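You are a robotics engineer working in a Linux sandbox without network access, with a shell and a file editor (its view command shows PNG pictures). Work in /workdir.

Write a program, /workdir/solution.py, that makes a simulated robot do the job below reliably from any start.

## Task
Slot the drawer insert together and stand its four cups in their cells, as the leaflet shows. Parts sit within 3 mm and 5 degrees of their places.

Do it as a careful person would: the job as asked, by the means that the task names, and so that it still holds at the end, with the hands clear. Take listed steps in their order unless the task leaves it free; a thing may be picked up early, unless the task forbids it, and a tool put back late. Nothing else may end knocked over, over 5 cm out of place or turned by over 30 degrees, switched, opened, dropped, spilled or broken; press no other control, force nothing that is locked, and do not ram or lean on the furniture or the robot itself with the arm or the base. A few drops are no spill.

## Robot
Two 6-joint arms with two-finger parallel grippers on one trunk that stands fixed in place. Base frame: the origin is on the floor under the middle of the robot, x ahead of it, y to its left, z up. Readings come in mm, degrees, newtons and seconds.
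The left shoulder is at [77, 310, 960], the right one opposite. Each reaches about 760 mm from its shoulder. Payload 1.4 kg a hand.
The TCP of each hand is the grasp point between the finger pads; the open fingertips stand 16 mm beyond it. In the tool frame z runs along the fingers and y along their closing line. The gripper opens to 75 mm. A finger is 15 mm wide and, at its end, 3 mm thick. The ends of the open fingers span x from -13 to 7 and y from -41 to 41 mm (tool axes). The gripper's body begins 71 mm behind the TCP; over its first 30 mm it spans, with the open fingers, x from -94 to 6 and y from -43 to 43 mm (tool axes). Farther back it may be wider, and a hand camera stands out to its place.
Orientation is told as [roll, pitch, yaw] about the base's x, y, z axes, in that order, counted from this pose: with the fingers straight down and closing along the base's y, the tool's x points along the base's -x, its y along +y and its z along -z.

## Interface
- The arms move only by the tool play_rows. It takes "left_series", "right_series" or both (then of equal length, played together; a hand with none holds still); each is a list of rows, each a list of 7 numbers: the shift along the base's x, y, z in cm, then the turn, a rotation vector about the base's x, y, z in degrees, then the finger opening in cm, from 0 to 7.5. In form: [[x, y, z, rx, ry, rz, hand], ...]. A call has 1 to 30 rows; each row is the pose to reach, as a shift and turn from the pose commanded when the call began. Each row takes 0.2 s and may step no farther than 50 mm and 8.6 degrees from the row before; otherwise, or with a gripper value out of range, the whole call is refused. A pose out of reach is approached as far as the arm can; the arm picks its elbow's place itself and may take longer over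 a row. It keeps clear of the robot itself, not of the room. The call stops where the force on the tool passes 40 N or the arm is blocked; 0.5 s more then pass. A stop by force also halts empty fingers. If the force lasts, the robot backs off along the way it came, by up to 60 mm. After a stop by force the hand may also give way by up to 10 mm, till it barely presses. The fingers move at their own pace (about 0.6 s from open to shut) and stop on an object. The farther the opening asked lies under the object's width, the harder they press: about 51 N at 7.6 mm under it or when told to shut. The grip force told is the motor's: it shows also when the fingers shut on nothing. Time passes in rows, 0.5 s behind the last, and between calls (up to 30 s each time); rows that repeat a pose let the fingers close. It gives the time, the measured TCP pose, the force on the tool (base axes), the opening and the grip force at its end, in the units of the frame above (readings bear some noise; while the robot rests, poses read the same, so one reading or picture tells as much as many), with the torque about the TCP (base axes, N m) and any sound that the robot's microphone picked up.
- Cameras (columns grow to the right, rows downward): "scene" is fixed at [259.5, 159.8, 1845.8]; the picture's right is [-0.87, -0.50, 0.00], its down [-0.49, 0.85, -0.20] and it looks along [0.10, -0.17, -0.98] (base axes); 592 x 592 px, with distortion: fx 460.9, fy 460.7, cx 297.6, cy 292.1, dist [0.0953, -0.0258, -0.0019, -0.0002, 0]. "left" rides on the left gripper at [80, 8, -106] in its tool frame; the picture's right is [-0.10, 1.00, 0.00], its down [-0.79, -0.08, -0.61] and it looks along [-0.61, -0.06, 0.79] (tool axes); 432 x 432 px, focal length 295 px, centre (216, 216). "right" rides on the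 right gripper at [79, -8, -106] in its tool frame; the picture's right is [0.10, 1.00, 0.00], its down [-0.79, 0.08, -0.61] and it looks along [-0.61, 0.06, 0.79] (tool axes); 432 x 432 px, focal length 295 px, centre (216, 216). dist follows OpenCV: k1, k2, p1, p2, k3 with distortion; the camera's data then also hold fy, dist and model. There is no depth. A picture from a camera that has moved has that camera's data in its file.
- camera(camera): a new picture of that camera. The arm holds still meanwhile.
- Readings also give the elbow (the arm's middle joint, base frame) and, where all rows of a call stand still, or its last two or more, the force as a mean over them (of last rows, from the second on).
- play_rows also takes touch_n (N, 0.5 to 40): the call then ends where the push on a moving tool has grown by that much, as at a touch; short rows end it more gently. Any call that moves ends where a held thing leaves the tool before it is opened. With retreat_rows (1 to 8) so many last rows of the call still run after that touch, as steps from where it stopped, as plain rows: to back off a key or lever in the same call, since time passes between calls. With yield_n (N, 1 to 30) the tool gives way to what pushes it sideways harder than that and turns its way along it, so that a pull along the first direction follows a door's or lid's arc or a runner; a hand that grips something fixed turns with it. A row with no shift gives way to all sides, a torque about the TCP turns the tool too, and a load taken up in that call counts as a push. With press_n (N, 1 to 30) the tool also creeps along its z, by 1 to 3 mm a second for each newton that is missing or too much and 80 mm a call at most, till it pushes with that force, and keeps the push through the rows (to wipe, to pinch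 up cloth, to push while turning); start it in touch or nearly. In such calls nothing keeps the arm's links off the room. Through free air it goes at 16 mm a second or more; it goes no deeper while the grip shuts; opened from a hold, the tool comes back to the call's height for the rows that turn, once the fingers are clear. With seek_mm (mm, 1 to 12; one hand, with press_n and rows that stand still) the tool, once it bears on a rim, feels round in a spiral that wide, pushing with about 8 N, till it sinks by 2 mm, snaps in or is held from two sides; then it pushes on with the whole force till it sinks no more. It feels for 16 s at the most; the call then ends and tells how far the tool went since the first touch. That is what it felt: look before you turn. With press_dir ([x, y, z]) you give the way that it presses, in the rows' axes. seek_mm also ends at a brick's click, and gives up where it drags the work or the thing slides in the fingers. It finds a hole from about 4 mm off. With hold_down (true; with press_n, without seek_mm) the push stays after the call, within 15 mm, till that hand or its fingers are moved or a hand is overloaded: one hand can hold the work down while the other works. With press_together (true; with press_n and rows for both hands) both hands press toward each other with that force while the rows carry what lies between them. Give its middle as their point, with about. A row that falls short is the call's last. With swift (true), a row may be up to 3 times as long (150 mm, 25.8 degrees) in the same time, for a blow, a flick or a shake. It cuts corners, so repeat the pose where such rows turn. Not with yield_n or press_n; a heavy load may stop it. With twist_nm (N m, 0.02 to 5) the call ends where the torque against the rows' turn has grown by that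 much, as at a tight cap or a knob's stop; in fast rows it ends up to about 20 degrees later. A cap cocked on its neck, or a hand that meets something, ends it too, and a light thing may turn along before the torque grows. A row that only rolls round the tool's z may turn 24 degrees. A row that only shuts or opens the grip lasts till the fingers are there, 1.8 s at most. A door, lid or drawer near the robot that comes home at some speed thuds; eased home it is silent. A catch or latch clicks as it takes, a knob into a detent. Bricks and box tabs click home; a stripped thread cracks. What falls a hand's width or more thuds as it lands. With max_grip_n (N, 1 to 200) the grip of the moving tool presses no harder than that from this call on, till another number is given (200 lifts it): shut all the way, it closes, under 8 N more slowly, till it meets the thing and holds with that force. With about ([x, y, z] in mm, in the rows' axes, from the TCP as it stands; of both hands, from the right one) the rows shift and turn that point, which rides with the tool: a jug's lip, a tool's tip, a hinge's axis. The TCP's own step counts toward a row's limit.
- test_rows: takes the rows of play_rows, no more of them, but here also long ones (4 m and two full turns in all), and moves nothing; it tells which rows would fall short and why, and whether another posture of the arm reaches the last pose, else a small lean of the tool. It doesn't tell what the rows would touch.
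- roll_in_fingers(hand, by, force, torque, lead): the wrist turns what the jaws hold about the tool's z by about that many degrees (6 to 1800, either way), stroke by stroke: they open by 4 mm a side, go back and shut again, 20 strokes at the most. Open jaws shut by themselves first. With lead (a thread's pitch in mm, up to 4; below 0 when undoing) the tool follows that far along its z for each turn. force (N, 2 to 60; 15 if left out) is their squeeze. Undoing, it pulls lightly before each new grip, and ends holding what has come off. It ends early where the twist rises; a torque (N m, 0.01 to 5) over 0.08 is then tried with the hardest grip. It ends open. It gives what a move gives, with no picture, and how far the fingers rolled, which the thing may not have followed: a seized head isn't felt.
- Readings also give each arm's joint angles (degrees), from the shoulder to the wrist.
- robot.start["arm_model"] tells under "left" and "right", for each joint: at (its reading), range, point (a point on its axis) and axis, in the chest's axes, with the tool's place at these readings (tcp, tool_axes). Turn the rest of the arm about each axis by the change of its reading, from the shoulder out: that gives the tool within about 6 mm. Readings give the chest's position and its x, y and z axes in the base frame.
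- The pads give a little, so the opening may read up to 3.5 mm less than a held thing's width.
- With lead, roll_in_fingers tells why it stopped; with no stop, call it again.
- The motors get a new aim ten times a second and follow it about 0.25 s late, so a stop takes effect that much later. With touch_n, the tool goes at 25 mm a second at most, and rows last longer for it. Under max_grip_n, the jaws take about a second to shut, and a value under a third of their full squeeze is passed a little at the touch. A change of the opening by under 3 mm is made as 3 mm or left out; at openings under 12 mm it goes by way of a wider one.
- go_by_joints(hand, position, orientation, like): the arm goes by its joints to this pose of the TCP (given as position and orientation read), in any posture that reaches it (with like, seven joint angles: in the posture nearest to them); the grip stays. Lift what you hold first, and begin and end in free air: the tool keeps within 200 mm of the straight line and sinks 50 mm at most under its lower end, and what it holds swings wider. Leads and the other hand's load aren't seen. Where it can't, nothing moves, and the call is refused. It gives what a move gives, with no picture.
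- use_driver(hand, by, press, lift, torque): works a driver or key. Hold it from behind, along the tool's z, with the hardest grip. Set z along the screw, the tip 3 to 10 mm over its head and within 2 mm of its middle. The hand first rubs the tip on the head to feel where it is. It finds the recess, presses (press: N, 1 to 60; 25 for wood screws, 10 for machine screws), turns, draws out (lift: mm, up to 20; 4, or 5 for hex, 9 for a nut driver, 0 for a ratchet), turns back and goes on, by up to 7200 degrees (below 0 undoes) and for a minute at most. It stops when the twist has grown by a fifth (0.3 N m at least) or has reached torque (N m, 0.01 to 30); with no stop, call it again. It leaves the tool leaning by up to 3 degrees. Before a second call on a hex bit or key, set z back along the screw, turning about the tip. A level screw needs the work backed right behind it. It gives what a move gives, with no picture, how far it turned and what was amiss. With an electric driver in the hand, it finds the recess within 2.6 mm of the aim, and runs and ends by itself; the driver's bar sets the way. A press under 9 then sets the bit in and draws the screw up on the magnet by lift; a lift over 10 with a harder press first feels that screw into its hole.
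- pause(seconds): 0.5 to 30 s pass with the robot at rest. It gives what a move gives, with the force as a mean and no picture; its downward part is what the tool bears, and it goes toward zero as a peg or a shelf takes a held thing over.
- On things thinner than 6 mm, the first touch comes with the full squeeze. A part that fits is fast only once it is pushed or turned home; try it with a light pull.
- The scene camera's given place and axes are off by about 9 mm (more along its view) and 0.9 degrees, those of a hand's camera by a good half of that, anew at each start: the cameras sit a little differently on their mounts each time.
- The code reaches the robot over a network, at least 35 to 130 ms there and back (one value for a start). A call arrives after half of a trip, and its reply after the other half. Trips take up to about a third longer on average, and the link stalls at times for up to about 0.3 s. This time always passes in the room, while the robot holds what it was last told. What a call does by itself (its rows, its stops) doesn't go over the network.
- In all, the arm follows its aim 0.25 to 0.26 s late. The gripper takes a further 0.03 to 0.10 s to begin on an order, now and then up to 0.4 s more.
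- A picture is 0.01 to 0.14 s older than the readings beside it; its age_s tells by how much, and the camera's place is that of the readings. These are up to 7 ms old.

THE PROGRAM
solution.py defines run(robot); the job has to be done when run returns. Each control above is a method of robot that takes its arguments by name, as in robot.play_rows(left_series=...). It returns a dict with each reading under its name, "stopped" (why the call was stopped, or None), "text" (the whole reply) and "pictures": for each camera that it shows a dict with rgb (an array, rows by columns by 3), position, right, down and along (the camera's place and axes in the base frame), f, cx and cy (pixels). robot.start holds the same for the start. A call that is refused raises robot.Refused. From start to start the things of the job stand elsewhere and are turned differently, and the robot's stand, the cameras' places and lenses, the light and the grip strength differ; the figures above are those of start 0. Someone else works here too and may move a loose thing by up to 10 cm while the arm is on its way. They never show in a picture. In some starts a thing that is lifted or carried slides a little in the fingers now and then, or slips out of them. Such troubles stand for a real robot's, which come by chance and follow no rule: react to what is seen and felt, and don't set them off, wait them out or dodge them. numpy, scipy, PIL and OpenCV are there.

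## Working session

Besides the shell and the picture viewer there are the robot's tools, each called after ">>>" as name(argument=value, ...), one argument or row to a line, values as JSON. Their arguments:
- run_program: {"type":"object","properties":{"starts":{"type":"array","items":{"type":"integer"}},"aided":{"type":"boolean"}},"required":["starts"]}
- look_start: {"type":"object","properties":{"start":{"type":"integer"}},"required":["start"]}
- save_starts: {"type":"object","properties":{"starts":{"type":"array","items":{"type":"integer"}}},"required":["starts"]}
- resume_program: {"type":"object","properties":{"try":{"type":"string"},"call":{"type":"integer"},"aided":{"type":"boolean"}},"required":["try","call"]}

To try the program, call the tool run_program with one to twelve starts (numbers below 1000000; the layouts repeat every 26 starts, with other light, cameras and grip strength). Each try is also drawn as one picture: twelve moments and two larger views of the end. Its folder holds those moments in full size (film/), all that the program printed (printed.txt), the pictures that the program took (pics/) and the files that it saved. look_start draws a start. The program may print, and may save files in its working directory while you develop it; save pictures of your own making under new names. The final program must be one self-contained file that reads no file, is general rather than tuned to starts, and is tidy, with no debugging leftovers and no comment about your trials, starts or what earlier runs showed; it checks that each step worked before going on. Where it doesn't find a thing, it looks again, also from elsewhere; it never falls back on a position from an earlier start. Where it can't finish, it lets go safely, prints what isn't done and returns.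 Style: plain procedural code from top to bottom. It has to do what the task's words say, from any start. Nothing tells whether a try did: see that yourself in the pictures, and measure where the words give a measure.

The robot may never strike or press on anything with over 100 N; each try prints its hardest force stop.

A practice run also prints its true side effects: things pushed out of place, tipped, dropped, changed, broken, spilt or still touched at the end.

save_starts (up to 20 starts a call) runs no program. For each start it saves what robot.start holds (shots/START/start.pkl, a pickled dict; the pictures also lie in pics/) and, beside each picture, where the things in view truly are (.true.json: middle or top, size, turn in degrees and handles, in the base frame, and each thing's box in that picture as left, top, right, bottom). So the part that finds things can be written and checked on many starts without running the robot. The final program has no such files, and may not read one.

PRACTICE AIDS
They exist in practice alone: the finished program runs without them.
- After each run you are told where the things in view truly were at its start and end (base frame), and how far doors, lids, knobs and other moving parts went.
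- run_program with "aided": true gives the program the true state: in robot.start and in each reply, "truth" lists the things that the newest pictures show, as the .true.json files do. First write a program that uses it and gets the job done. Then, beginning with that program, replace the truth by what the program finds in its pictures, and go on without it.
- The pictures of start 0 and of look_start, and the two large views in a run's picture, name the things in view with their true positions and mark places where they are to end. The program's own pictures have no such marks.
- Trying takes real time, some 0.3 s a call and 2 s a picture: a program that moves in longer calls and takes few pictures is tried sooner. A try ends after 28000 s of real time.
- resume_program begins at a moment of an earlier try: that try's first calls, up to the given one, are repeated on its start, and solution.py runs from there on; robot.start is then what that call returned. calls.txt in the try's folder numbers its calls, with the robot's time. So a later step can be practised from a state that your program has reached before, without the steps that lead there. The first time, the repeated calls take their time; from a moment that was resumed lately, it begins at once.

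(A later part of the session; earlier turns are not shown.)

```bash
cd /workdir/runs/004_start0; ls . pics film; head -c 9000 printed.txt | cut -c1-260; head -5 calls.txt | cut -c1-300
```

```text
.:
calls.txt
film
film.png
log.pkl
pics
printed.txt
solution.py

film:
00_0s.png
01_5s.png
02_12s.png
03_12s.png
04_19s.png
05_25s.png
06_31s.png
07_36s.png
08_42s.png
09_47s.png
10_53s.png
11_56s.png

pics:
000_left.json
000_left.png
000_right.json
000_right.png
000_scene.json
000_scene.png
002_left.json
002_left.png
004_left.json
004_left.png
007_left.json
007_left.png
009_left.json
009_left.png
011_left.json
011_left.png
013_left.json
013_left.png
016_left.json
016_left.png
017_scene.json
017_scene.png
019_left.json
019_left.png
021_left.json
021_left.png
time_s: 1.8
left_position: [401.6, 250.5, 940.7]
left_orientation: [-0.3, -1.1, -1.4]
left_ft_force: [-7.2, 0.5, -2.9]
left_moment: [0.04, -0.03, -0.01]
left_finger_gap: 75.0
left_gripper_force: 0.2
left_joint angles: [7.3, 25.2, 0.0, 82.4, 71.3, 89.8, 6.0]
left_elbow: [191.0, 283.0, 1199.0]
right_position: [252.1, -478.9, 1014.2]
right_orientation: [-0.6, 0.2, -0.8]
right_ft_force: [-0.1, 0.0, 0.5]
right_moment: [-0.03, 0.03, 0.0]
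right_finger_gap: 75.0
right_gripper_force: 0.1
right_joint angles: [-36.9, 5.5, 0.0, 91.1, 83.3, 90.6, -36.2]
right_elbow: [96.1, -327.1, 1222.9]
left joints allow a turn about the tool's z of: [130.0, -110.0]
chest position: [-0.1, 0.0, 959.9]
chest axes: [[1.0, 0.0, 0.0], [0.0, 1.0, 0.0], [0.0, 0.0, 1.0]]
dict_keys(['stopped', 'text', 'time_s', 'left_position', 'left_orientation', 'left_ft_force', 'left_moment', 'left_finger_gap', 'left_gripper_force', 'left_joint angles', 'left_elbow', 'right_position', 'right_orientation', 'right_ft_force', 'right_moment', 'r
 left t 1.8 p [401.6 250.5 940.7] err [1.6 0.5 0.7] rerr [-0.31 -1.1  -1.4 ] F [-7.2, 0.5, -2.9] q [7.3, 25.2, 0.0, 82.4, 71.3, 89.8, 6.0] gap 75.0
taken
 left t 3.5 p [476.1 241.7 853.2] err [-3.9 -3.3  3.2] rerr [-0.1  0.2 -0.4] F [-8.3, 0.3, -1.4] q [7.2, 48.0, 0.0, 65.7, 66.5, 89.8, 6.8] gap 75.0
 left t 5.2 p [398.   99.5 904.2] err [ -2.   -0.5 -15.8] rerr [ 0.4   1.66 -0.7 ] F [-0.7, -1.2, -2.5] q [29.5, 40.6, 0.0, 67.0, 74.0, 89.6, 8.9] gap 75.0
 left t 6.6 p [402.3   0.  901.7] err [2.3 0.  1.7] rerr [-1.12 -0.98 -2.11] F [-8.0, 5.8, -2.8] q [37.9, 53.9, 0.0, 43.7, 81.0, 89.7, 35.8] gap 75.0
 left t 7.7 p [397.    1.8 854.2] err [-3.   1.8  4.2] rerr [ 0.3  0.8 -0.3] F [3.5, -1.9, 2.1] q [38.0, 54.8, 0.0, 53.2, 72.9, 89.7, 37.7] gap 75.0
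 left t 9.7 p [554.2  -3.9 859.8] err [-5.8 -3.9  9.8] rerr [-1.02  0.88  0.4 ] F [2.2, -1.5, 3.3] q [33.6, 54.8, 0.0, 55.2, 37.7, 102.3, 20.8] gap 75.0
 left t 12.2 p [517.1  41.3 842.7] err [ -2.9   1.3 -17.3] rerr [1.22 1.54 1.93] F [0.3, 0.6, -3.6] q [25.2, 46.5, 0.0, 73.1, 35.2, 67.4, -37.4] gap 75.0
 left t 14.1 p [450.5 128.1 886.1] err [  0.5  -1.9 -13.9] rerr [-1.05  1.1   0.59] F [0.6, -0.1, -2.3] q [27.2, 45.7, 0.0, 62.0, 72.8, 88.5, -42.3] gap 75.0
 left t 16.0 p [475.3 333.8 890.8] err [-4.7  3.8 -9.2] rerr [1.15 1.43 2.01] F [-0.2, 1.1, -1.9] q [-2.2, 35.6, 0.0, 77.1, 67.1, 81.3, -80.1] gap 75.0
 left t 19.1 p [474.5 100.6 874.4] err [-5.5  0.6  4.4] rerr [-0.37  0.21 -2.54] F [-8.0, 4.3, -0.5] q [26.3, 36.4, 0.0, 80.3, 45.0, 97.5, 22.6] gap 75.0
0 1 left t 20.0 p [478.3  99.6 876.1] err [-2.7 -0.4  6.1] rerr [-0.75 -0.4  -0.58] F [-7.8, 4.1, -0.4] q [26.2, 36.6, 0.0, 79.6, 44.9, 98.0, 24.4] gap 75.0
0 2 left t 20.8 p [479.2  99.4 875.2] err [-2.8 -0.6  5.2] rerr [-0.75 -0.4  -0.58] F [-7.8, 4.5, -1.8] q [26.2, 36.9, 0.0, 79.3, 44.9, 98.1, 24.4] gap 75.0
0 3 left t 21.6 p [481.1  98.8 875.8] err [-1.9 -1.2  5.8] rerr [-0.85 -0.6  -0.61] F [-7.8, 3.9, -0.9] q [26.2, 37.1, 0.0, 78.9, 44.9, 98.1, 24.4] gap 75.0
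0 4 left t 22.4 p [482.5  98.7 875. ] err [-1.5 -1.3  5. ] rerr [-0.85 -0.6  -0.51] F [-7.6, 4.4, -0.2] q [26.1, 37.4, 0.0, 78.6, 44.9, 98.1, 24.4] gap 75.0
0 6 left t 23.2 p [484.2  98.1 875.9] err [-1.8 -1.9  5.9] rerr [-0.94 -0.8  -0.45] F [-8.6, 4.2, -0.7] q [26.1, 37.7, 0.0, 77.9, 45.1, 98.1, 24.4] gap 75.0
0 8 left t 24.1 p [485.7  98.2 876.3] err [-2.3 -1.8  6.3] rerr [-0.84 -0.8  -0.41] F [-8.3, 4.3, -1.1] q [26.0, 38.0, 0.0, 77.4, 45.4, 98.0, 24.4] gap 75.0
0 6 left t 24.9 p [485.6  98.  875.6] err [-0.4 -2.   5.6] rerr [-0.84 -0.7  -0.41] F [-4.3, 2.0, 0.1] q [26.1, 38.1, 0.0, 77.3, 45.4, 98.1, 24.4] gap 75.0
0 4 left t 25.7 p [485.5  97.6 875.7] err [ 1.5 -2.4  5.7] rerr [-0.85 -0.7  -0.51] F [-1.3, 0.6, 0.8] q [26.1, 38.1, 0.0, 77.3, 45.4, 98.1, 24.4] gap 75.0
0 2 left t 26.5 p [484.6  96.9 875.2] err [ 2.6 -3.1  5.2] rerr [-0.85 -0.6  -0.61] F [2.6, -0.5, 0.7] q [26.2, 38.1, 0.0, 77.4, 45.5, 98.1, 24.4] gap 75.0
0 0 left t 27.4 p [481.2  98.1 872.1] err [ 1.2 -1.9  2.1] rerr [-0.47  0.   -0.57] F [4.1, -0.9, 0.2] q [26.3, 38.1, 0.0, 78.1, 45.5, 98.1, 24.5] gap 75.0
0 -2 left t 28.2 p [477.8  99.3 868.5] err [-0.2 -0.7 -1.5] rerr [-0.19  0.7  -0.57] F [4.4, -2.5, 1.1] q [26.3, 38.1, 0.0, 78.7, 45.5, 98.1, 24.5] gap 75.0
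0 -4 left t 29.0 p [475.2 100.4 865.4] err [-0.8  0.4 -4.6] rerr [ 0.   1.1 -0.5] F [5.9, -2.0, 0.4] q [26.4, 38.1, 0.0, 79.4, 45.4, 98.1, 24.6] gap 75.0
0 -6 left t 29.9 p [472.4 101.3 862.2] err [-1.6  1.3 -7.8] rerr [ 0.2   1.5  -0.43] F [6.9, -2.7, 0.4] q [26.4, 38.1, 0.0, 80.1, 45.1, 98.1, 24.7] gap 75.0
0 -8 left t 30.7 p [470.8 102.1 859.4] err [ -1.2   2.1 -10.6] rerr [ 0.29  1.8  -0.4 ] F [6.3, -3.3, -0.7] q [26.4, 38.1, 0.0, 80.8, 44.8, 98.2, 24.8] gap 75.0
0 0 left t 31.5 p [477.  100.1 864.8] err [-3.   0.1 -5.2] rerr [-0.19  0.7  -0.27] F [-2.6, 0.8, -1.7] q [26.3, 38.1, 0.0, 79.7, 44.7, 98.2, 24.7] gap 75.0
1 1 left t 32.4 p [477.3 100.5 864.9] err [-2.7 -0.5 -5.1] rerr [-0.19  0.6  -0.27] F [-1.8, 0.8, -1.9] q [26.2, 38.1, 0.0, 79.6, 44.7, 98.2, 24.7] gap 75.0
1 2 left t 33.2 p [477.9 101.1 864.8] err [-2.1 -0.9 -5.2] rerr [-0.19  0.6  -0.17] F [0.0, 0.3, -0.8] q [26.1, 38.1, 0.0, 79.6, 44.7, 98.2, 24.7] gap 75.0
1 3 left t 34.1 p [478.1 101.4 864.9] err [-1.9 -1.6 -5.1] rerr [-0.19  0.6  -0.17] F [0.2, 0.3, -0.9] q [26.1, 38.1, 0.0, 79.6, 44.7, 98.2, 24.7] gap 75.0
1 4 left t 35.0 p [478.3 101.5 865.3] err [-1.7 -2.5 -4.7] rerr [-0.19  0.6  -0.07] F [1.2, -0.6, -0.7] q [26.0, 38.1, 0.0, 79.6, 44.7, 98.2, 24.7] gap 75.0
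1 6 left t 35.8 p [478.5 101.9 865.4] err [-1.5 -4.1 -4.6] rerr [-0.19  0.6  -0.17] F [3.0, -2.3, -0.1] q [26.0, 38.0, 0.0, 79.6, 44.7, 98.2, 24.6] gap 75.0
1 8 left t 36.6 p [478.7 102.8 865.3] err [-1.3 -5.2 -4.7] rerr [-0.19  0.6  -0.17] F [6.0, -3.8, 0.5] q [25.9, 38.0, 0.0, 79.6, 44.7, 98.2, 24.5] gap 75.0
1 6 left t 37.4 p [478.6 102.8 865.2] err [-1.4 -3.2 -4.8] rerr [-0.19  0.6  -0.17] F [1.9, -1.7, -0.7] q [25.9, 38.0, 0.0, 79.6, 44.7, 98.2, 24.5] gap 75.0
1 4 left t 38.2 p [478.4 102.4 865.2] err [-1.6 -1.6 -4.8] rerr [-0.19  0.6  -0.17] F [0.4, 0.1, -1.1] q [26.0, 38.0, 0.0, 79.6, 44.7, 98.2, 24.5] gap 75.0
1 2 left t 39.0 p [477.9 101.5 865.5] err [-2.1 -0.5 -4.5] rerr [-0.19  0.6  -0.27] F [-0.7, 0.3, -1.1] q [26.1, 38.0, 0.0, 79.6, 44.7, 98.2, 24.6] gap 75.0
1 0 left t 39.9 p [477.3 100.9 865.2] err [-2.7  0.9 -4.8] rerr [-0.19  0.6  -0.37] F [-1.8, 1.2, -0.9] q [26.2, 38.0, 0.0, 79.6, 44.7, 98.2, 24.6] gap 75.0
1 -2 left t 40.7 p [478.6  99.6 866.4] err [-1.4  1.6 -3.6] rerr [-0.28  0.4  -0.4 ] F [-4.2, 3.7, -2.2] q [26.3, 38.1, 0.0, 79.3, 44.7, 98.2, 24.6] gap 75.0
1 -4 left t 41.5 p [479.6  98.9 868. ] err [-0.4  2.9 -2. ] rerr [-0.47  0.2  -0.37] F [-4.9, 3.9, -0.8] q [26.3, 38.1, 0.0, 79.0, 44.8, 98.2, 24.7] gap 75.0
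1 -6 left t 42.3 p [478.6  96.4 868.9] err [-1.4  2.4 -1.1] rerr [-0.47  0.1  -0.37] F [-4.9, 4.0, -1.8] q [26.6, 38.1, 0.0, 78.8, 45.0, 98.2, 25.0] gap 75.0
1 -8 left t 43.1 p [479.3  94.7 870.2] err [-0.7  2.7  0.2] rerr [-0.56  0.   -0.31] F [-5.4, 3.7, -1.9] q [26.8, 38.1, 0.0, 78.5, 45.1, 98.3, 25.2] gap 75.0
1 0 left t 44.0 p [480.3  97.1 870.4] err [ 0.3 -2.9  0.4] rerr [-0.56 -0.   -0.11] F [2.1, -0.6, -0.3] q [26.4, 38.1, 0.0, 78.5, 45.1, 98.3, 25.1] gap 75.0
2 1 left t 44.8 p [480.3  97.3 870.4] err [ 0.3 -2.7 -0.6] rerr [-0.56 -0.   -0.11] F [1.1, -1.7, 0.7] q [26.4, 38.1, 0.0, 78.5, 45.1, 98.3, 25.1] gap 75.0
2 2 left t 45.6 p [480.3  97.3 870.5] err [ 0.3 -2.7 -1.5] rerr [-0.56 -0.   -0.11] F [1.5, -1.9, -0.4] q [26.4, 38.0, 0.0, 78.5, 45.2, 98.3, 25.1] gap 75.0
2 3 left t 46.4 p [480.3  97.3 870.5] err [ 0.3 -2.7 -2.5] rerr [-0.56 -0.   -0.11] F [1.0, -0.5, -0.2] q [26.4, 38.0, 0.0, 78.5, 45.2, 98.3, 25.1] gap 75.0
2 4 left t 47.2 p [480.3  97.4 870.6] err [ 0.3 -2.6 -3.4] rerr [-0.56 -0.   -0.11] F [0.9, -0.9, -0.8] q [26.4, 38.0, 0.0, 78.5, 45.2, 98.3, 25.1] gap 75.0
2 6 left t 48.0 p [479.3  97.8 870.6] err [-0.7 -2.2 -5.4] rerr [-0.38  0.2  -0.04] F [0.0, 0.3, -2.2] q [26.4, 38.0, 0.0, 78.5, 45.5, 98.3, 25.1] gap 75.0
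2 8 left t 48.9 p [477.4  98.7 870.3] err [-2.6 -1.3 -7.7] rerr [-0.19  0.7  -0.07] F [-2.1, 1.1, -2.5] q [26.4, 38.0, 0.0, 78.5, 46.0, 98.3, 25.1] gap 75.0
2 6 left t 49.7 p [477.4  98.8 870.3] err [-2.6 -1.2 -5.7] rerr [-0.19  0.7  -0.07] F [-0.6, 0.1, -1.4] q [26.4, 38.0, 0.0, 78.5, 46.0, 98.3, 25.1] gap 75.0
2 4 left t 50.5 p [477.5  98.8 870.3] err [-2.5 -1.2 -3.7] rerr [-0.19  0.7  -0.07] F [-0.3, 0.1, 0.2] q [26.4, 38.0, 0.0, 78.5, 46.0, 98.3, 25.1] gap 75.0
2 2 left t 51.3 p [477.4  98.6 870.1] err [-2.6 -1.4 -1.9] rerr [-0.19  0.6  -0.07] F [-0.5, -0.6, -0.5] q [26.4, 38.0, 0.0, 78.5, 45.9, 98.3, 25.1] gap 75.0
2 0 left t 52.2 p [477.7  98.7 870.1] err [-2.3 -1.3  0.1] rerr [-0.19  0.6  -0.07] F [2.2, -0.4, 1.1] q [26.4, 38.0, 0.0, 78.5, 45.9, 98.3, 25.1] gap 7
1 1.8 s play_rows
2 1.9 s camera
3 3.5 s play_rows
4 3.6 s camera
5 5.2 s play_rows
```

```bash
cd /workdir/dev; cat > mt.py <<'E'
import sys,cv2,numpy as np,glob,os
def mont(files,out,cols=3,size=432,crop=None):
    ims=[]
    for f in files:
        im=cv2.imread(f) if isinstance(f,str) else f
        im=cv2.resize(im,(size,size),interpolation=cv2.INTER_CUBIC)
        if isinstance(f,str): cv2.putText(im,os.path.basename(f)[:-4],(4,16),0,.5,(0,255,255),1)
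        ims.append(im)
    while len(ims)%cols: ims.append(np.zeros_like(ims[0]))
    cv2.imwrite(out,np.vstack([np.hstack(ims[i:i+cols]) for i in range(0,len(ims),cols)]))
if __name__=='__main__':
    mont(sys.argv[3:],'/workdir/pics/m.png',int(sys.argv[1]),int(sys.argv[2]))
E
cd ../runs/004_start0/pics; python3 /workdir/dev/mt.py 3 540 00[2-9]_left.png 0[12]*_left.png
```

```text
(no output)
```

View /workdir/pics/m.png

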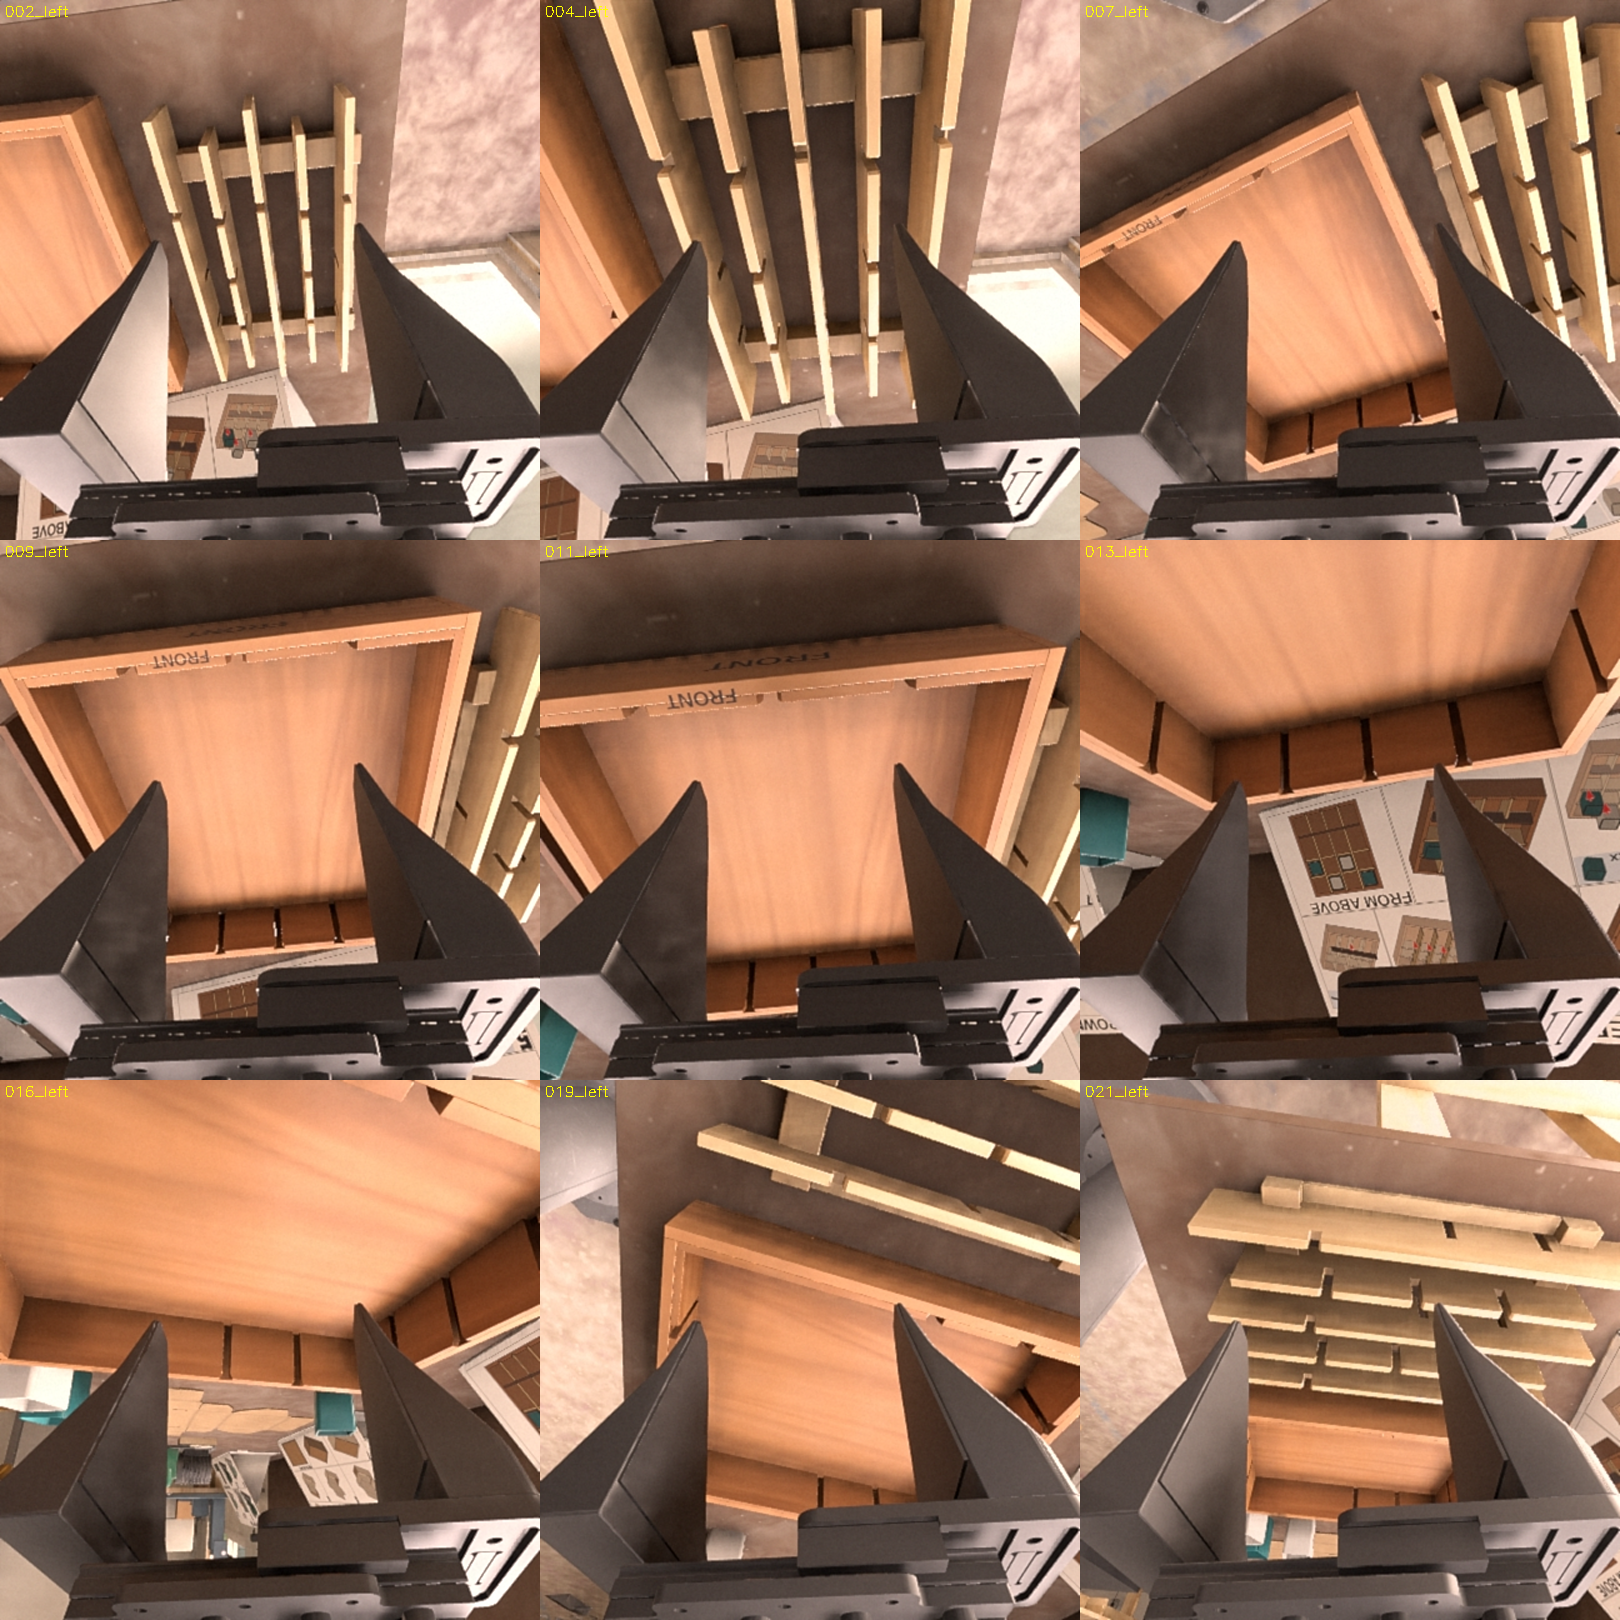

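```bash
cd /workdir/runs/004_start0/pics; python3 - <<'E'
import cv2,numpy as np
def z(f,x0,y0,w,h,k): return cv2.resize(cv2.imread(f)[y0:y0+h,x0:x0+w],None,fx=k,fy=k,interpolation=cv2.INTER_CUBIC)
a=z('013_left.png',30,100,360,120,4); b=z('011_left.png',50,80,360,70,4); c=z('021_left.png',70,70,360,130,4)
cv2.imwrite('/workdir/pics/m.png',np.vstack([a,b,c]))
E
```

```text
(no output)
```

View /workdir/pics/m.png

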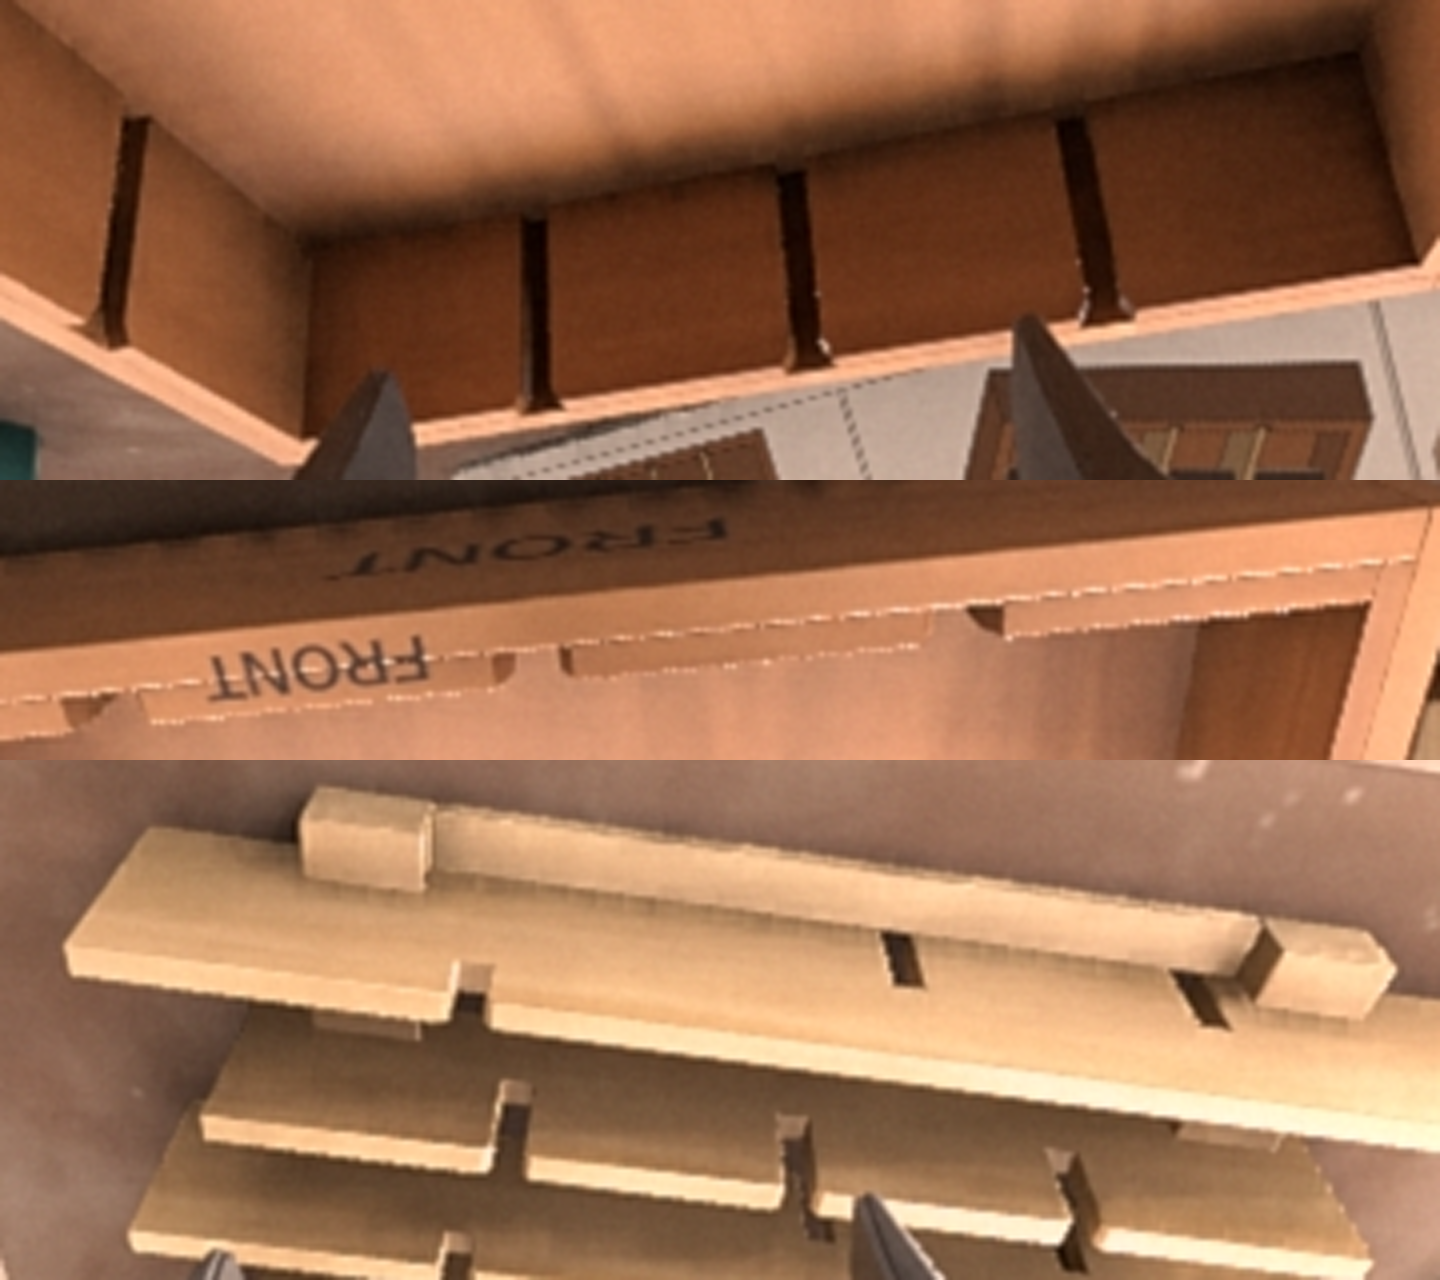

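```bash
cd /workdir/dev; cat > base.py <<'E'
import numpy as np, cv2, pickle, time
from scipy.spatial.transform import Rotation as Rot
np.set_printoptions(precision=2,suppress=True,linewidth=170)
R0=np.diag([-1.,1,-1])
def ori(rpy): return Rot.from_euler('xyz',rpy,degrees=True).as_matrix()@R0
def rpy(R): return Rot.from_matrix(R@R0).as_euler('xyz',degrees=True)
def rv(R): return Rot.from_matrix(R).as_rotvec(degrees=True)
def rm(v): return Rot.from_rotvec(v,degrees=True).as_matrix()
def tool(yaw,pitch=0,roll=0): return ori([roll,-pitch,yaw])
def ik(h,p,R):
    s=1 if h=='left' else -1
    W=np.asarray(p,float)-166.3*R[:,2]-44*R[:,0]
    d=W[:2]-[60,300*s]; phi=np.arctan2(d[1],d[0])
    e=np.array([np.cos(phi),np.sin(phi),0]); n=np.array([-e[1],e[0],0])
    z=R[:,2]; u=np.array([z@e,z[2]]); u/=np.linalg.norm(u)
    j4=np.array([np.linalg.norm(d)-20,W[2]-960])-74*u
    D=np.linalg.norm(j4)
    a5=np.cross(z,n); a5/=np.linalg.norm(a5)
    q6=np.degrees(np.arctan2(np.cross(a5,-R[:,0])@z,a5@-R[:,0]))
    c=np.clip((D*D-264**2-252.24**2)/(2*264*252.24),-1,1); el=np.arccos(c)
    q2=np.degrees(np.arctan2(j4[0],j4[1])-np.arctan2(252.24*np.sin(el),264+252.24*np.cos(el)))
    q3=np.degrees(el)+13.76
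    q4=np.degrees(np.arctan2(u[0],u[1]))%360-q2-q3
    return D,np.array([np.degrees(phi),q2,q3,q4,np.degrees(np.arcsin(z@n)),q6])
def fk(h,q):
    s=1 if h=='left' else -1
    R=rm([0,0,q[0]]); p=np.array([60,300.*s,960])+R@[20,0,0]
    R=R@rm([0,q[1],0]); p=p+R@[0,0,264]
    R=R@rm([0,q[2],0]); p=p+R@[-60,0,245]
    R=R@rm([0,q[3],0]); p=p+R@[0,0,74]
    R=R@rm([-q[4],0,0])@rm([0,0,q[5]])
    return p+R@[44,0,166.3],R
class Bot:
    def __init__(s,robot):
        s.r=robot; s.last=robot.start; s.cmd={}; s.g={}; s.log=[]; s.mv=[]
        for h in('left','right'):
            s.cmd[h]=s.pose(h); s.g[h]=s.last[h+'_finger_gap']
    def pose(s,h): return np.array(s.last[h+'_position'],float),ori(s.last[h+'_orientation'])
    def take(s,rep):
        s.last={**s.last,**rep}
    def move(s,h,p,R,g=None,step=40,astep=7,hold=0,**kw):
        p=np.asarray(p,float)
        while True:
            p0,Rc=s.cmd[h]; dp=p-p0; dr=rv(R@Rc.T)
            n=int(max(1,np.ceil(np.linalg.norm(dp)/step),np.ceil(np.linalg.norm(dr)/astep)))
            if g is not None: s.g[h]=g
            m=min(n,30-hold)
            rows=[[*(dp*k/n/10),*(dr*k/n),s.g[h]/10] for k in range(1,m+1)]
            rows+= [rows[-1]]*hold
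            rep=s.r.play_rows(**{h+'_series':[[float(x) for x in r] for r in rows]},**kw)
            s.take(rep); s.cmd[h]=(p0+dp*m/n,rm(dr*m/n)@Rc)
            s.mv.append((h,s.cmd[h],s.pose(h),rep[h+'_joint angles'],rep[h+'_ft_force']))
            if rep['stopped']: print('STOPPED',rep['stopped']); s.cmd[h]=s.pose(h); return rep
            if m==n: return rep
    def show(s,h,tag=''):
        p,R=s.pose(h)
        print(tag,h,'t',s.last['time_s'],'p',p,'err',p-s.cmd[h][0],'qlag',ik(h,*s.cmd[h])[1]-ik(h,p,R)[1],'F',s.last[h+'_ft_force'],'gap',s.last[h+'_finger_gap'])
    def pic(s,c,tag=''):
        rep=s.r.camera(camera=c); s.take(rep)
        s.log.append(dict(tag=tag,cam=c,rep=dict(s.last),cmd=dict(s.cmd)))
        return rep['pictures'][c]
    def save(s): pickle.dump((s.log,s.mv),open('log.pkl','wb'))
E
python3 - <<'E'
from base import *
for h,p,o in [('left',[271.7,448.1,963.4],[0,1.3,.4]),('right',[252.0, -478.8, 1014.2],[-0.5, 0.2, -0.7])]:
    D,q=ik(h,p,ori(o)); print(D,q, fk(h,q)[0], rpy(fk(h,q)[1]))
print(ik('left',[517.1,41.3,842.7],rm([1.22,1.54,1.93])@tool(-70,35)), '25.2, 46.5, 0.0, 73.1, 35.2, 67.4, -37.4')
p,R=fk('left',[-20,40,70,40,20,50]); print(ik('left',p,R))
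E
cat > e2.py <<'E'
def run(robot):
    b=Bot(robot)
    for h,sg in(('left',1),('right',-1)):
        b.move(h,[480,100*sg,900],tool(0,20)); b.show(h)
        q0=ik(h,*b.cmd[h])[1]
        if h=='left':
          for d in [.5,1,1.5,2,2.5,3,3.2,3.4,3.6,3,2,1,0,-1,-2,-3,-3.2,-3.4,-3.5,-3.6,0]:
            b.move(h,*fk(h,q0+d*np.array([.5,1,-1,1,1,1.5]))); b.show(h,f'{d}')
        rng=np.random.default_rng(1)
        V=[([400,0,900],0,0),([400,0,860],-10,10),([520,0,860],-10,30),([500,60,860],-70,25),([480,200,950],-70,35),([450,230,990],-60,45),([380,60,950],-20,15),([450,100,900],-45,10),([450,100,900],30,10),([400,150,1000],-20,25),([470,130,850],-80,0),([450,-60,850],-20,20)]
        if h=='left': V+=[([450,245,930],0,5),([430,360,880],-60,30)]
        else: V+=[([420,160,850],0,0),([480,230,830],-70,15),([430,80,850],70,15),([350,300,880],0,0),([600,300,870],0,35)]
        for p,yaw,pit in V:
            p=np.array(p)*[1,sg,1]; R=tool(yaw*sg,pit)
            D,q=ik(h,p,R)
            if D>510 or abs(q[5])>112: print('skip',p,D,q); continue
            b.move(h,p,R,hold=1); b.show(h); b.pic(h)
        b.move(h,[300,420*sg,980],tool(0,0))
    b.pic('scene')
    b.save()
E
cat base.py e2.py > ../solution.py
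```

```text
370.7966141721293 [ 29.77   6.29 101.97  72.88   0.64  29.37] [271.7 448.1 963.4] [-0.   1.3  0.4]
403.3885166382487 [-36.94   5.56  91.01  83.3   -0.52 -36.24] [ 252.  -478.8 1014.2] [-0.5  0.2 -0.7]
(np.float64(448.61612860252967), array([-25.23,  46.52,  73.09,  35.21, -22.58,  37.42])) 25.2, 46.5, 0.0, 73.1, 35.2, 67.4, -37.4
(np.float64(455.3396402325477), array([-20.,  40.,  70.,  40.,  20.,  50.]))
```

>>> run_program(
  starts=[26],
)

```text
start 26: the program ran to its end; ended at 102 s after 88 calls; force stops 0; side effects: none; picture: runs/005_start26/film.png
truly, at the start (base frame, mm): insert frame middle [520.0, 0.0, 768.0], turned -91.0 degrees; short divider middle [525.0, 279.0, 765.0], turned 0.0 degrees; short divider middle [525.0, 211.0, 765.0], turned 0.0 degrees; long divider middle [525.0, 313.0, 765.0], turned 0.0 degrees; long divider middle [525.0, 245.0, 765.0], turned 0.0 degrees; long divider middle [525.0, 177.0, 765.0], turned 0.0 degrees; walnut rest bar middle [525.0, -160.0, 757.0], turned 0.0 degrees; teal insert cup middle [720.0, -299.0, 773.0], turned -161.0 degrees; white insert cup middle [365.0, -224.0, 773.0], turned 28.0 degrees; white insert cup middle [454.0, -305.0, 773.0], turned -87.0 degrees; teal insert cup middle [371.0, -310.0, 773.0], turned -159.0 degrees; brown mailer left front ear middle [397.0, -478.0, 741.0], turned to -0.0 degrees (shut 90.0, open 0.0); brown mailer front wall middle [396.0, -600.0, 741.0], turned to 0.0 degrees (shut 90.0, open 0.0); brown mailer left outer wall middle [490.0, -469.0, 741.0], turned to 0.0 degrees (shut 90.0, open 0.0); brown mailer left wall top middle [490.0, -433.0, 741.0], turned to 0.0 degrees (shut 90.0, open 0.0); brown mailer left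 inner wall middle [490.0, -398.0, 741.0], turned to 0.0 degrees (shut 90.0, open 0.0)
truly, at the end (base frame, mm): insert frame middle [520.0, 0.0, 768.0], turned -91.0 degrees; short divider middle [525.0, 279.0, 765.0], turned 0.0 degrees; short divider middle [525.0, 211.0, 765.0], turned 0.0 degrees; long divider middle [525.0, 313.0, 765.0], turned 0.0 degrees; long divider middle [525.0, 245.0, 765.0], turned 0.0 degrees; long divider middle [525.0, 177.0, 765.0], turned 0.0 degrees; walnut rest bar middle [525.0, -160.0, 757.0], turned 0.0 degrees; teal insert cup middle [720.0, -299.0, 773.0], turned -161.0 degrees; white insert cup middle [365.0, -224.0, 773.0], turned 28.0 degrees; white insert cup middle [454.0, -305.0, 773.0], turned -87.0 degrees; teal insert cup middle [371.0, -310.0, 773.0], turned -159.0 degrees; brown mailer left front ear middle [397.0, -478.0, 741.0], turned to -0.0 degrees (shut 90.0, open 0.0); brown mailer left wall top middle [490.0, -433.0, 741.0], turned to 0.0 degrees (shut 90.0, open 0.0); brown mailer left inner wall middle [490.0, -398.0, 741.0], turned to 0.0 degrees (shut 90.0, open 0.0); brown mailer left outer wall middle [490.0, -469.0, 741.0], turned to 0.0 degrees (shut 90.0, open 0.0); brown mailer front wall middle [396.0, -600.0, 741.0], turned to 0.0 degrees (shut 90.0, open 0.0)
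truly, parts that move: brown mailer left front ear turns from 90 (shut) to 0 (open) degrees: -0 at the start, -0 to -0 on the way, -0 at the end; brown mailer front wall turns from 90 (shut) to 0 (open) degrees: 0 at the start, 0 to 0 on the way, 0 at the end; brown mailer left outer wall turns from 90 (shut) to 0 (open) degrees: 0 at the start, 0 to 0 on the way, 0 at the end; brown mailer left wall top turns from 90 (shut) to 0 (open) degrees: 0 at the start, 0 to 0 on the way, 0 at the end; brown mailer left inner wall turns from 90 (shut) to 0 (open) degrees: 0 at the start, 0 to 0 on the way, 0 at the end; brown mailer left back ear turns from 90 (shut) to 0 (open) degrees: 0 at the start, 0 to 0 on the way, 0 at the end; brown mailer left lid wing turns from 90 (shut) to 0 (open) degrees: 0 at the start, 0 to 0 on the way, 0 at the end
0.3, -2.6] gap 75.0
 left t 51.8 p [433.5 362.3 879.9] err [ 3.5  2.3 -0.1] qlag [ 0.28 -0.35  0.6   0.47 -1.13  1.1 ] F [1.6, -0.4, 1.0] gap 75.0
 right t 57.6 p [474.  -99.6 900.7] err [-6.   0.4  0.7] qlag [-0.01  1.02 -1.44  0.2  -1.23  0.9 ] F [-6.5, -3.6, -0.9] gap 75.0
 right t 59.3 p [401.6  -1.5 904. ] err [ 1.6 -1.5  4. ] qlag [-0.06  1.4  -1.48  1.11  0.79  0.55] F [-6.2, -4.3, -2.3] gap 75.0
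 right t 60.8 p [396.1  -2.5 849.2] err [ -3.9  -2.5 -10.8] qlag [ 0.24 -1.4  -0.09 -0.44 -0.67 -0.81] F [7.6, 5.2, 0.2] gap 75.0
 right t 62.2 p [513.6  -0.6 866.7] err [-6.4 -0.6  6.7] qlag [-0.05  1.    0.03 -1.92 -0.77 -0.75] F [-6.6, -4.7, -0.2] gap 75.0
 right t 64.9 p [497.2 -59.8 844.7] err [ -2.8   0.2 -15.3] qlag [-0.37 -1.41 -0.82  1.18  0.82 -0.96] F [2.0, 1.0, -2.3] gap 75.0
 right t 66.8 p [ 483.3 -202.9  941.7] err [ 3.3 -2.9 -8.3] qlag [ 0.08 -1.11 -0.04  0.87  1.02 -0.62] F [2.7, 0.7, -1.2] gap 75.0
 right t 68.3 p [ 450.2 -230.1  983.6] err [ 0.2 -0.1 -6.4] qlag [-0.39 -1.11  0.49 -0.73  0.94  0.68] F [6.0, -0.9, 1.6] gap 75.0
 right t 70.8 p [379.9 -59.8 953.2] err [-0.1  0.2  3.2] qlag [ 0.16  0.98 -0.76  0.8  -0.7   1.  ] F [-4.6, -4.1, -1.9] gap 75.0
 right t 72.5 p [449.  -99.6 903.6] err [-1.   0.4  3.6] qlag [-0.29  1.25 -1.28  0.97  0.78 -1.21] F [-8.0, -4.0, -2.6] gap 75.0
 right t 75.5 p [449.4 -96.1 904.7] err [-0.6  3.9  4.7] qlag [-0.39  0.85 -0.37  0.64 -0.43  1.06] F [-5.3, -2.9, -1.2] gap 75.0
 right t 78.0 p [ 398.8 -147.5  997.9] err [-1.2  2.5 -2.1] qlag [-0.68 -0.94  0.86 -1.    0.93 -1.39] F [3.6, 3.8, 3.1] gap 75.0
 right t 80.9 p [ 468.9 -129.2  853.3] err [-1.1  0.8  3.3] qlag [ 0.17  1.19 -1.19  0.92 -0.68 -1.24] F [-7.5, -4.2, -1.5] gap 75.0
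 right t 83.6 p [446.5  56.1 856.4] err [-3.5 -3.9  6.4] qlag [ 0.27  1.65 -1.58 -0.21 -1.02  1.36] F [-7.5, -8.6, -1.6] gap 75.0
 right t 85.7 p [ 424.9 -162.6  839.4] err [  4.9  -2.6 -10.6] qlag [ 0.38 -1.98  0.8   0.75  0.59 -0.32] F [6.8, 2.9, -1.1] gap 75.0
 right t 88.7 p [ 477.7 -229.7  824.9] err [-2.3  0.3 -5.1] qlag [-0.27 -1.13  0.7  -0.68  0.62 -1.29] F [5.4, 1.0, -0.5] gap 75.0
 right t 93.8 p [431.3 -80.8 854.6] err [ 1.3 -0.8  4.6] qlag [ 0.3   0.74 -0.17  0.25 -0.26  1.08] F [-6.3, -4.6, -1.3] gap 75.0
 right t 96.9 p [ 354.5 -299.9  875.9] err [ 4.5  0.1 -4.1] qlag [-0.19 -1.34  0.78  0.44  0.6  -1.09] F [6.2, 0.7, 0.1] gap 75.0
 right t 99.2 p [ 592.5 -300.2  874.8] err [-7.5 -0.2  4.8] qlag [-0.05  1.25 -0.59 -1.66  0.36 -0.54] F [-8.6, 1.0, -0.6] gap 75.0
```

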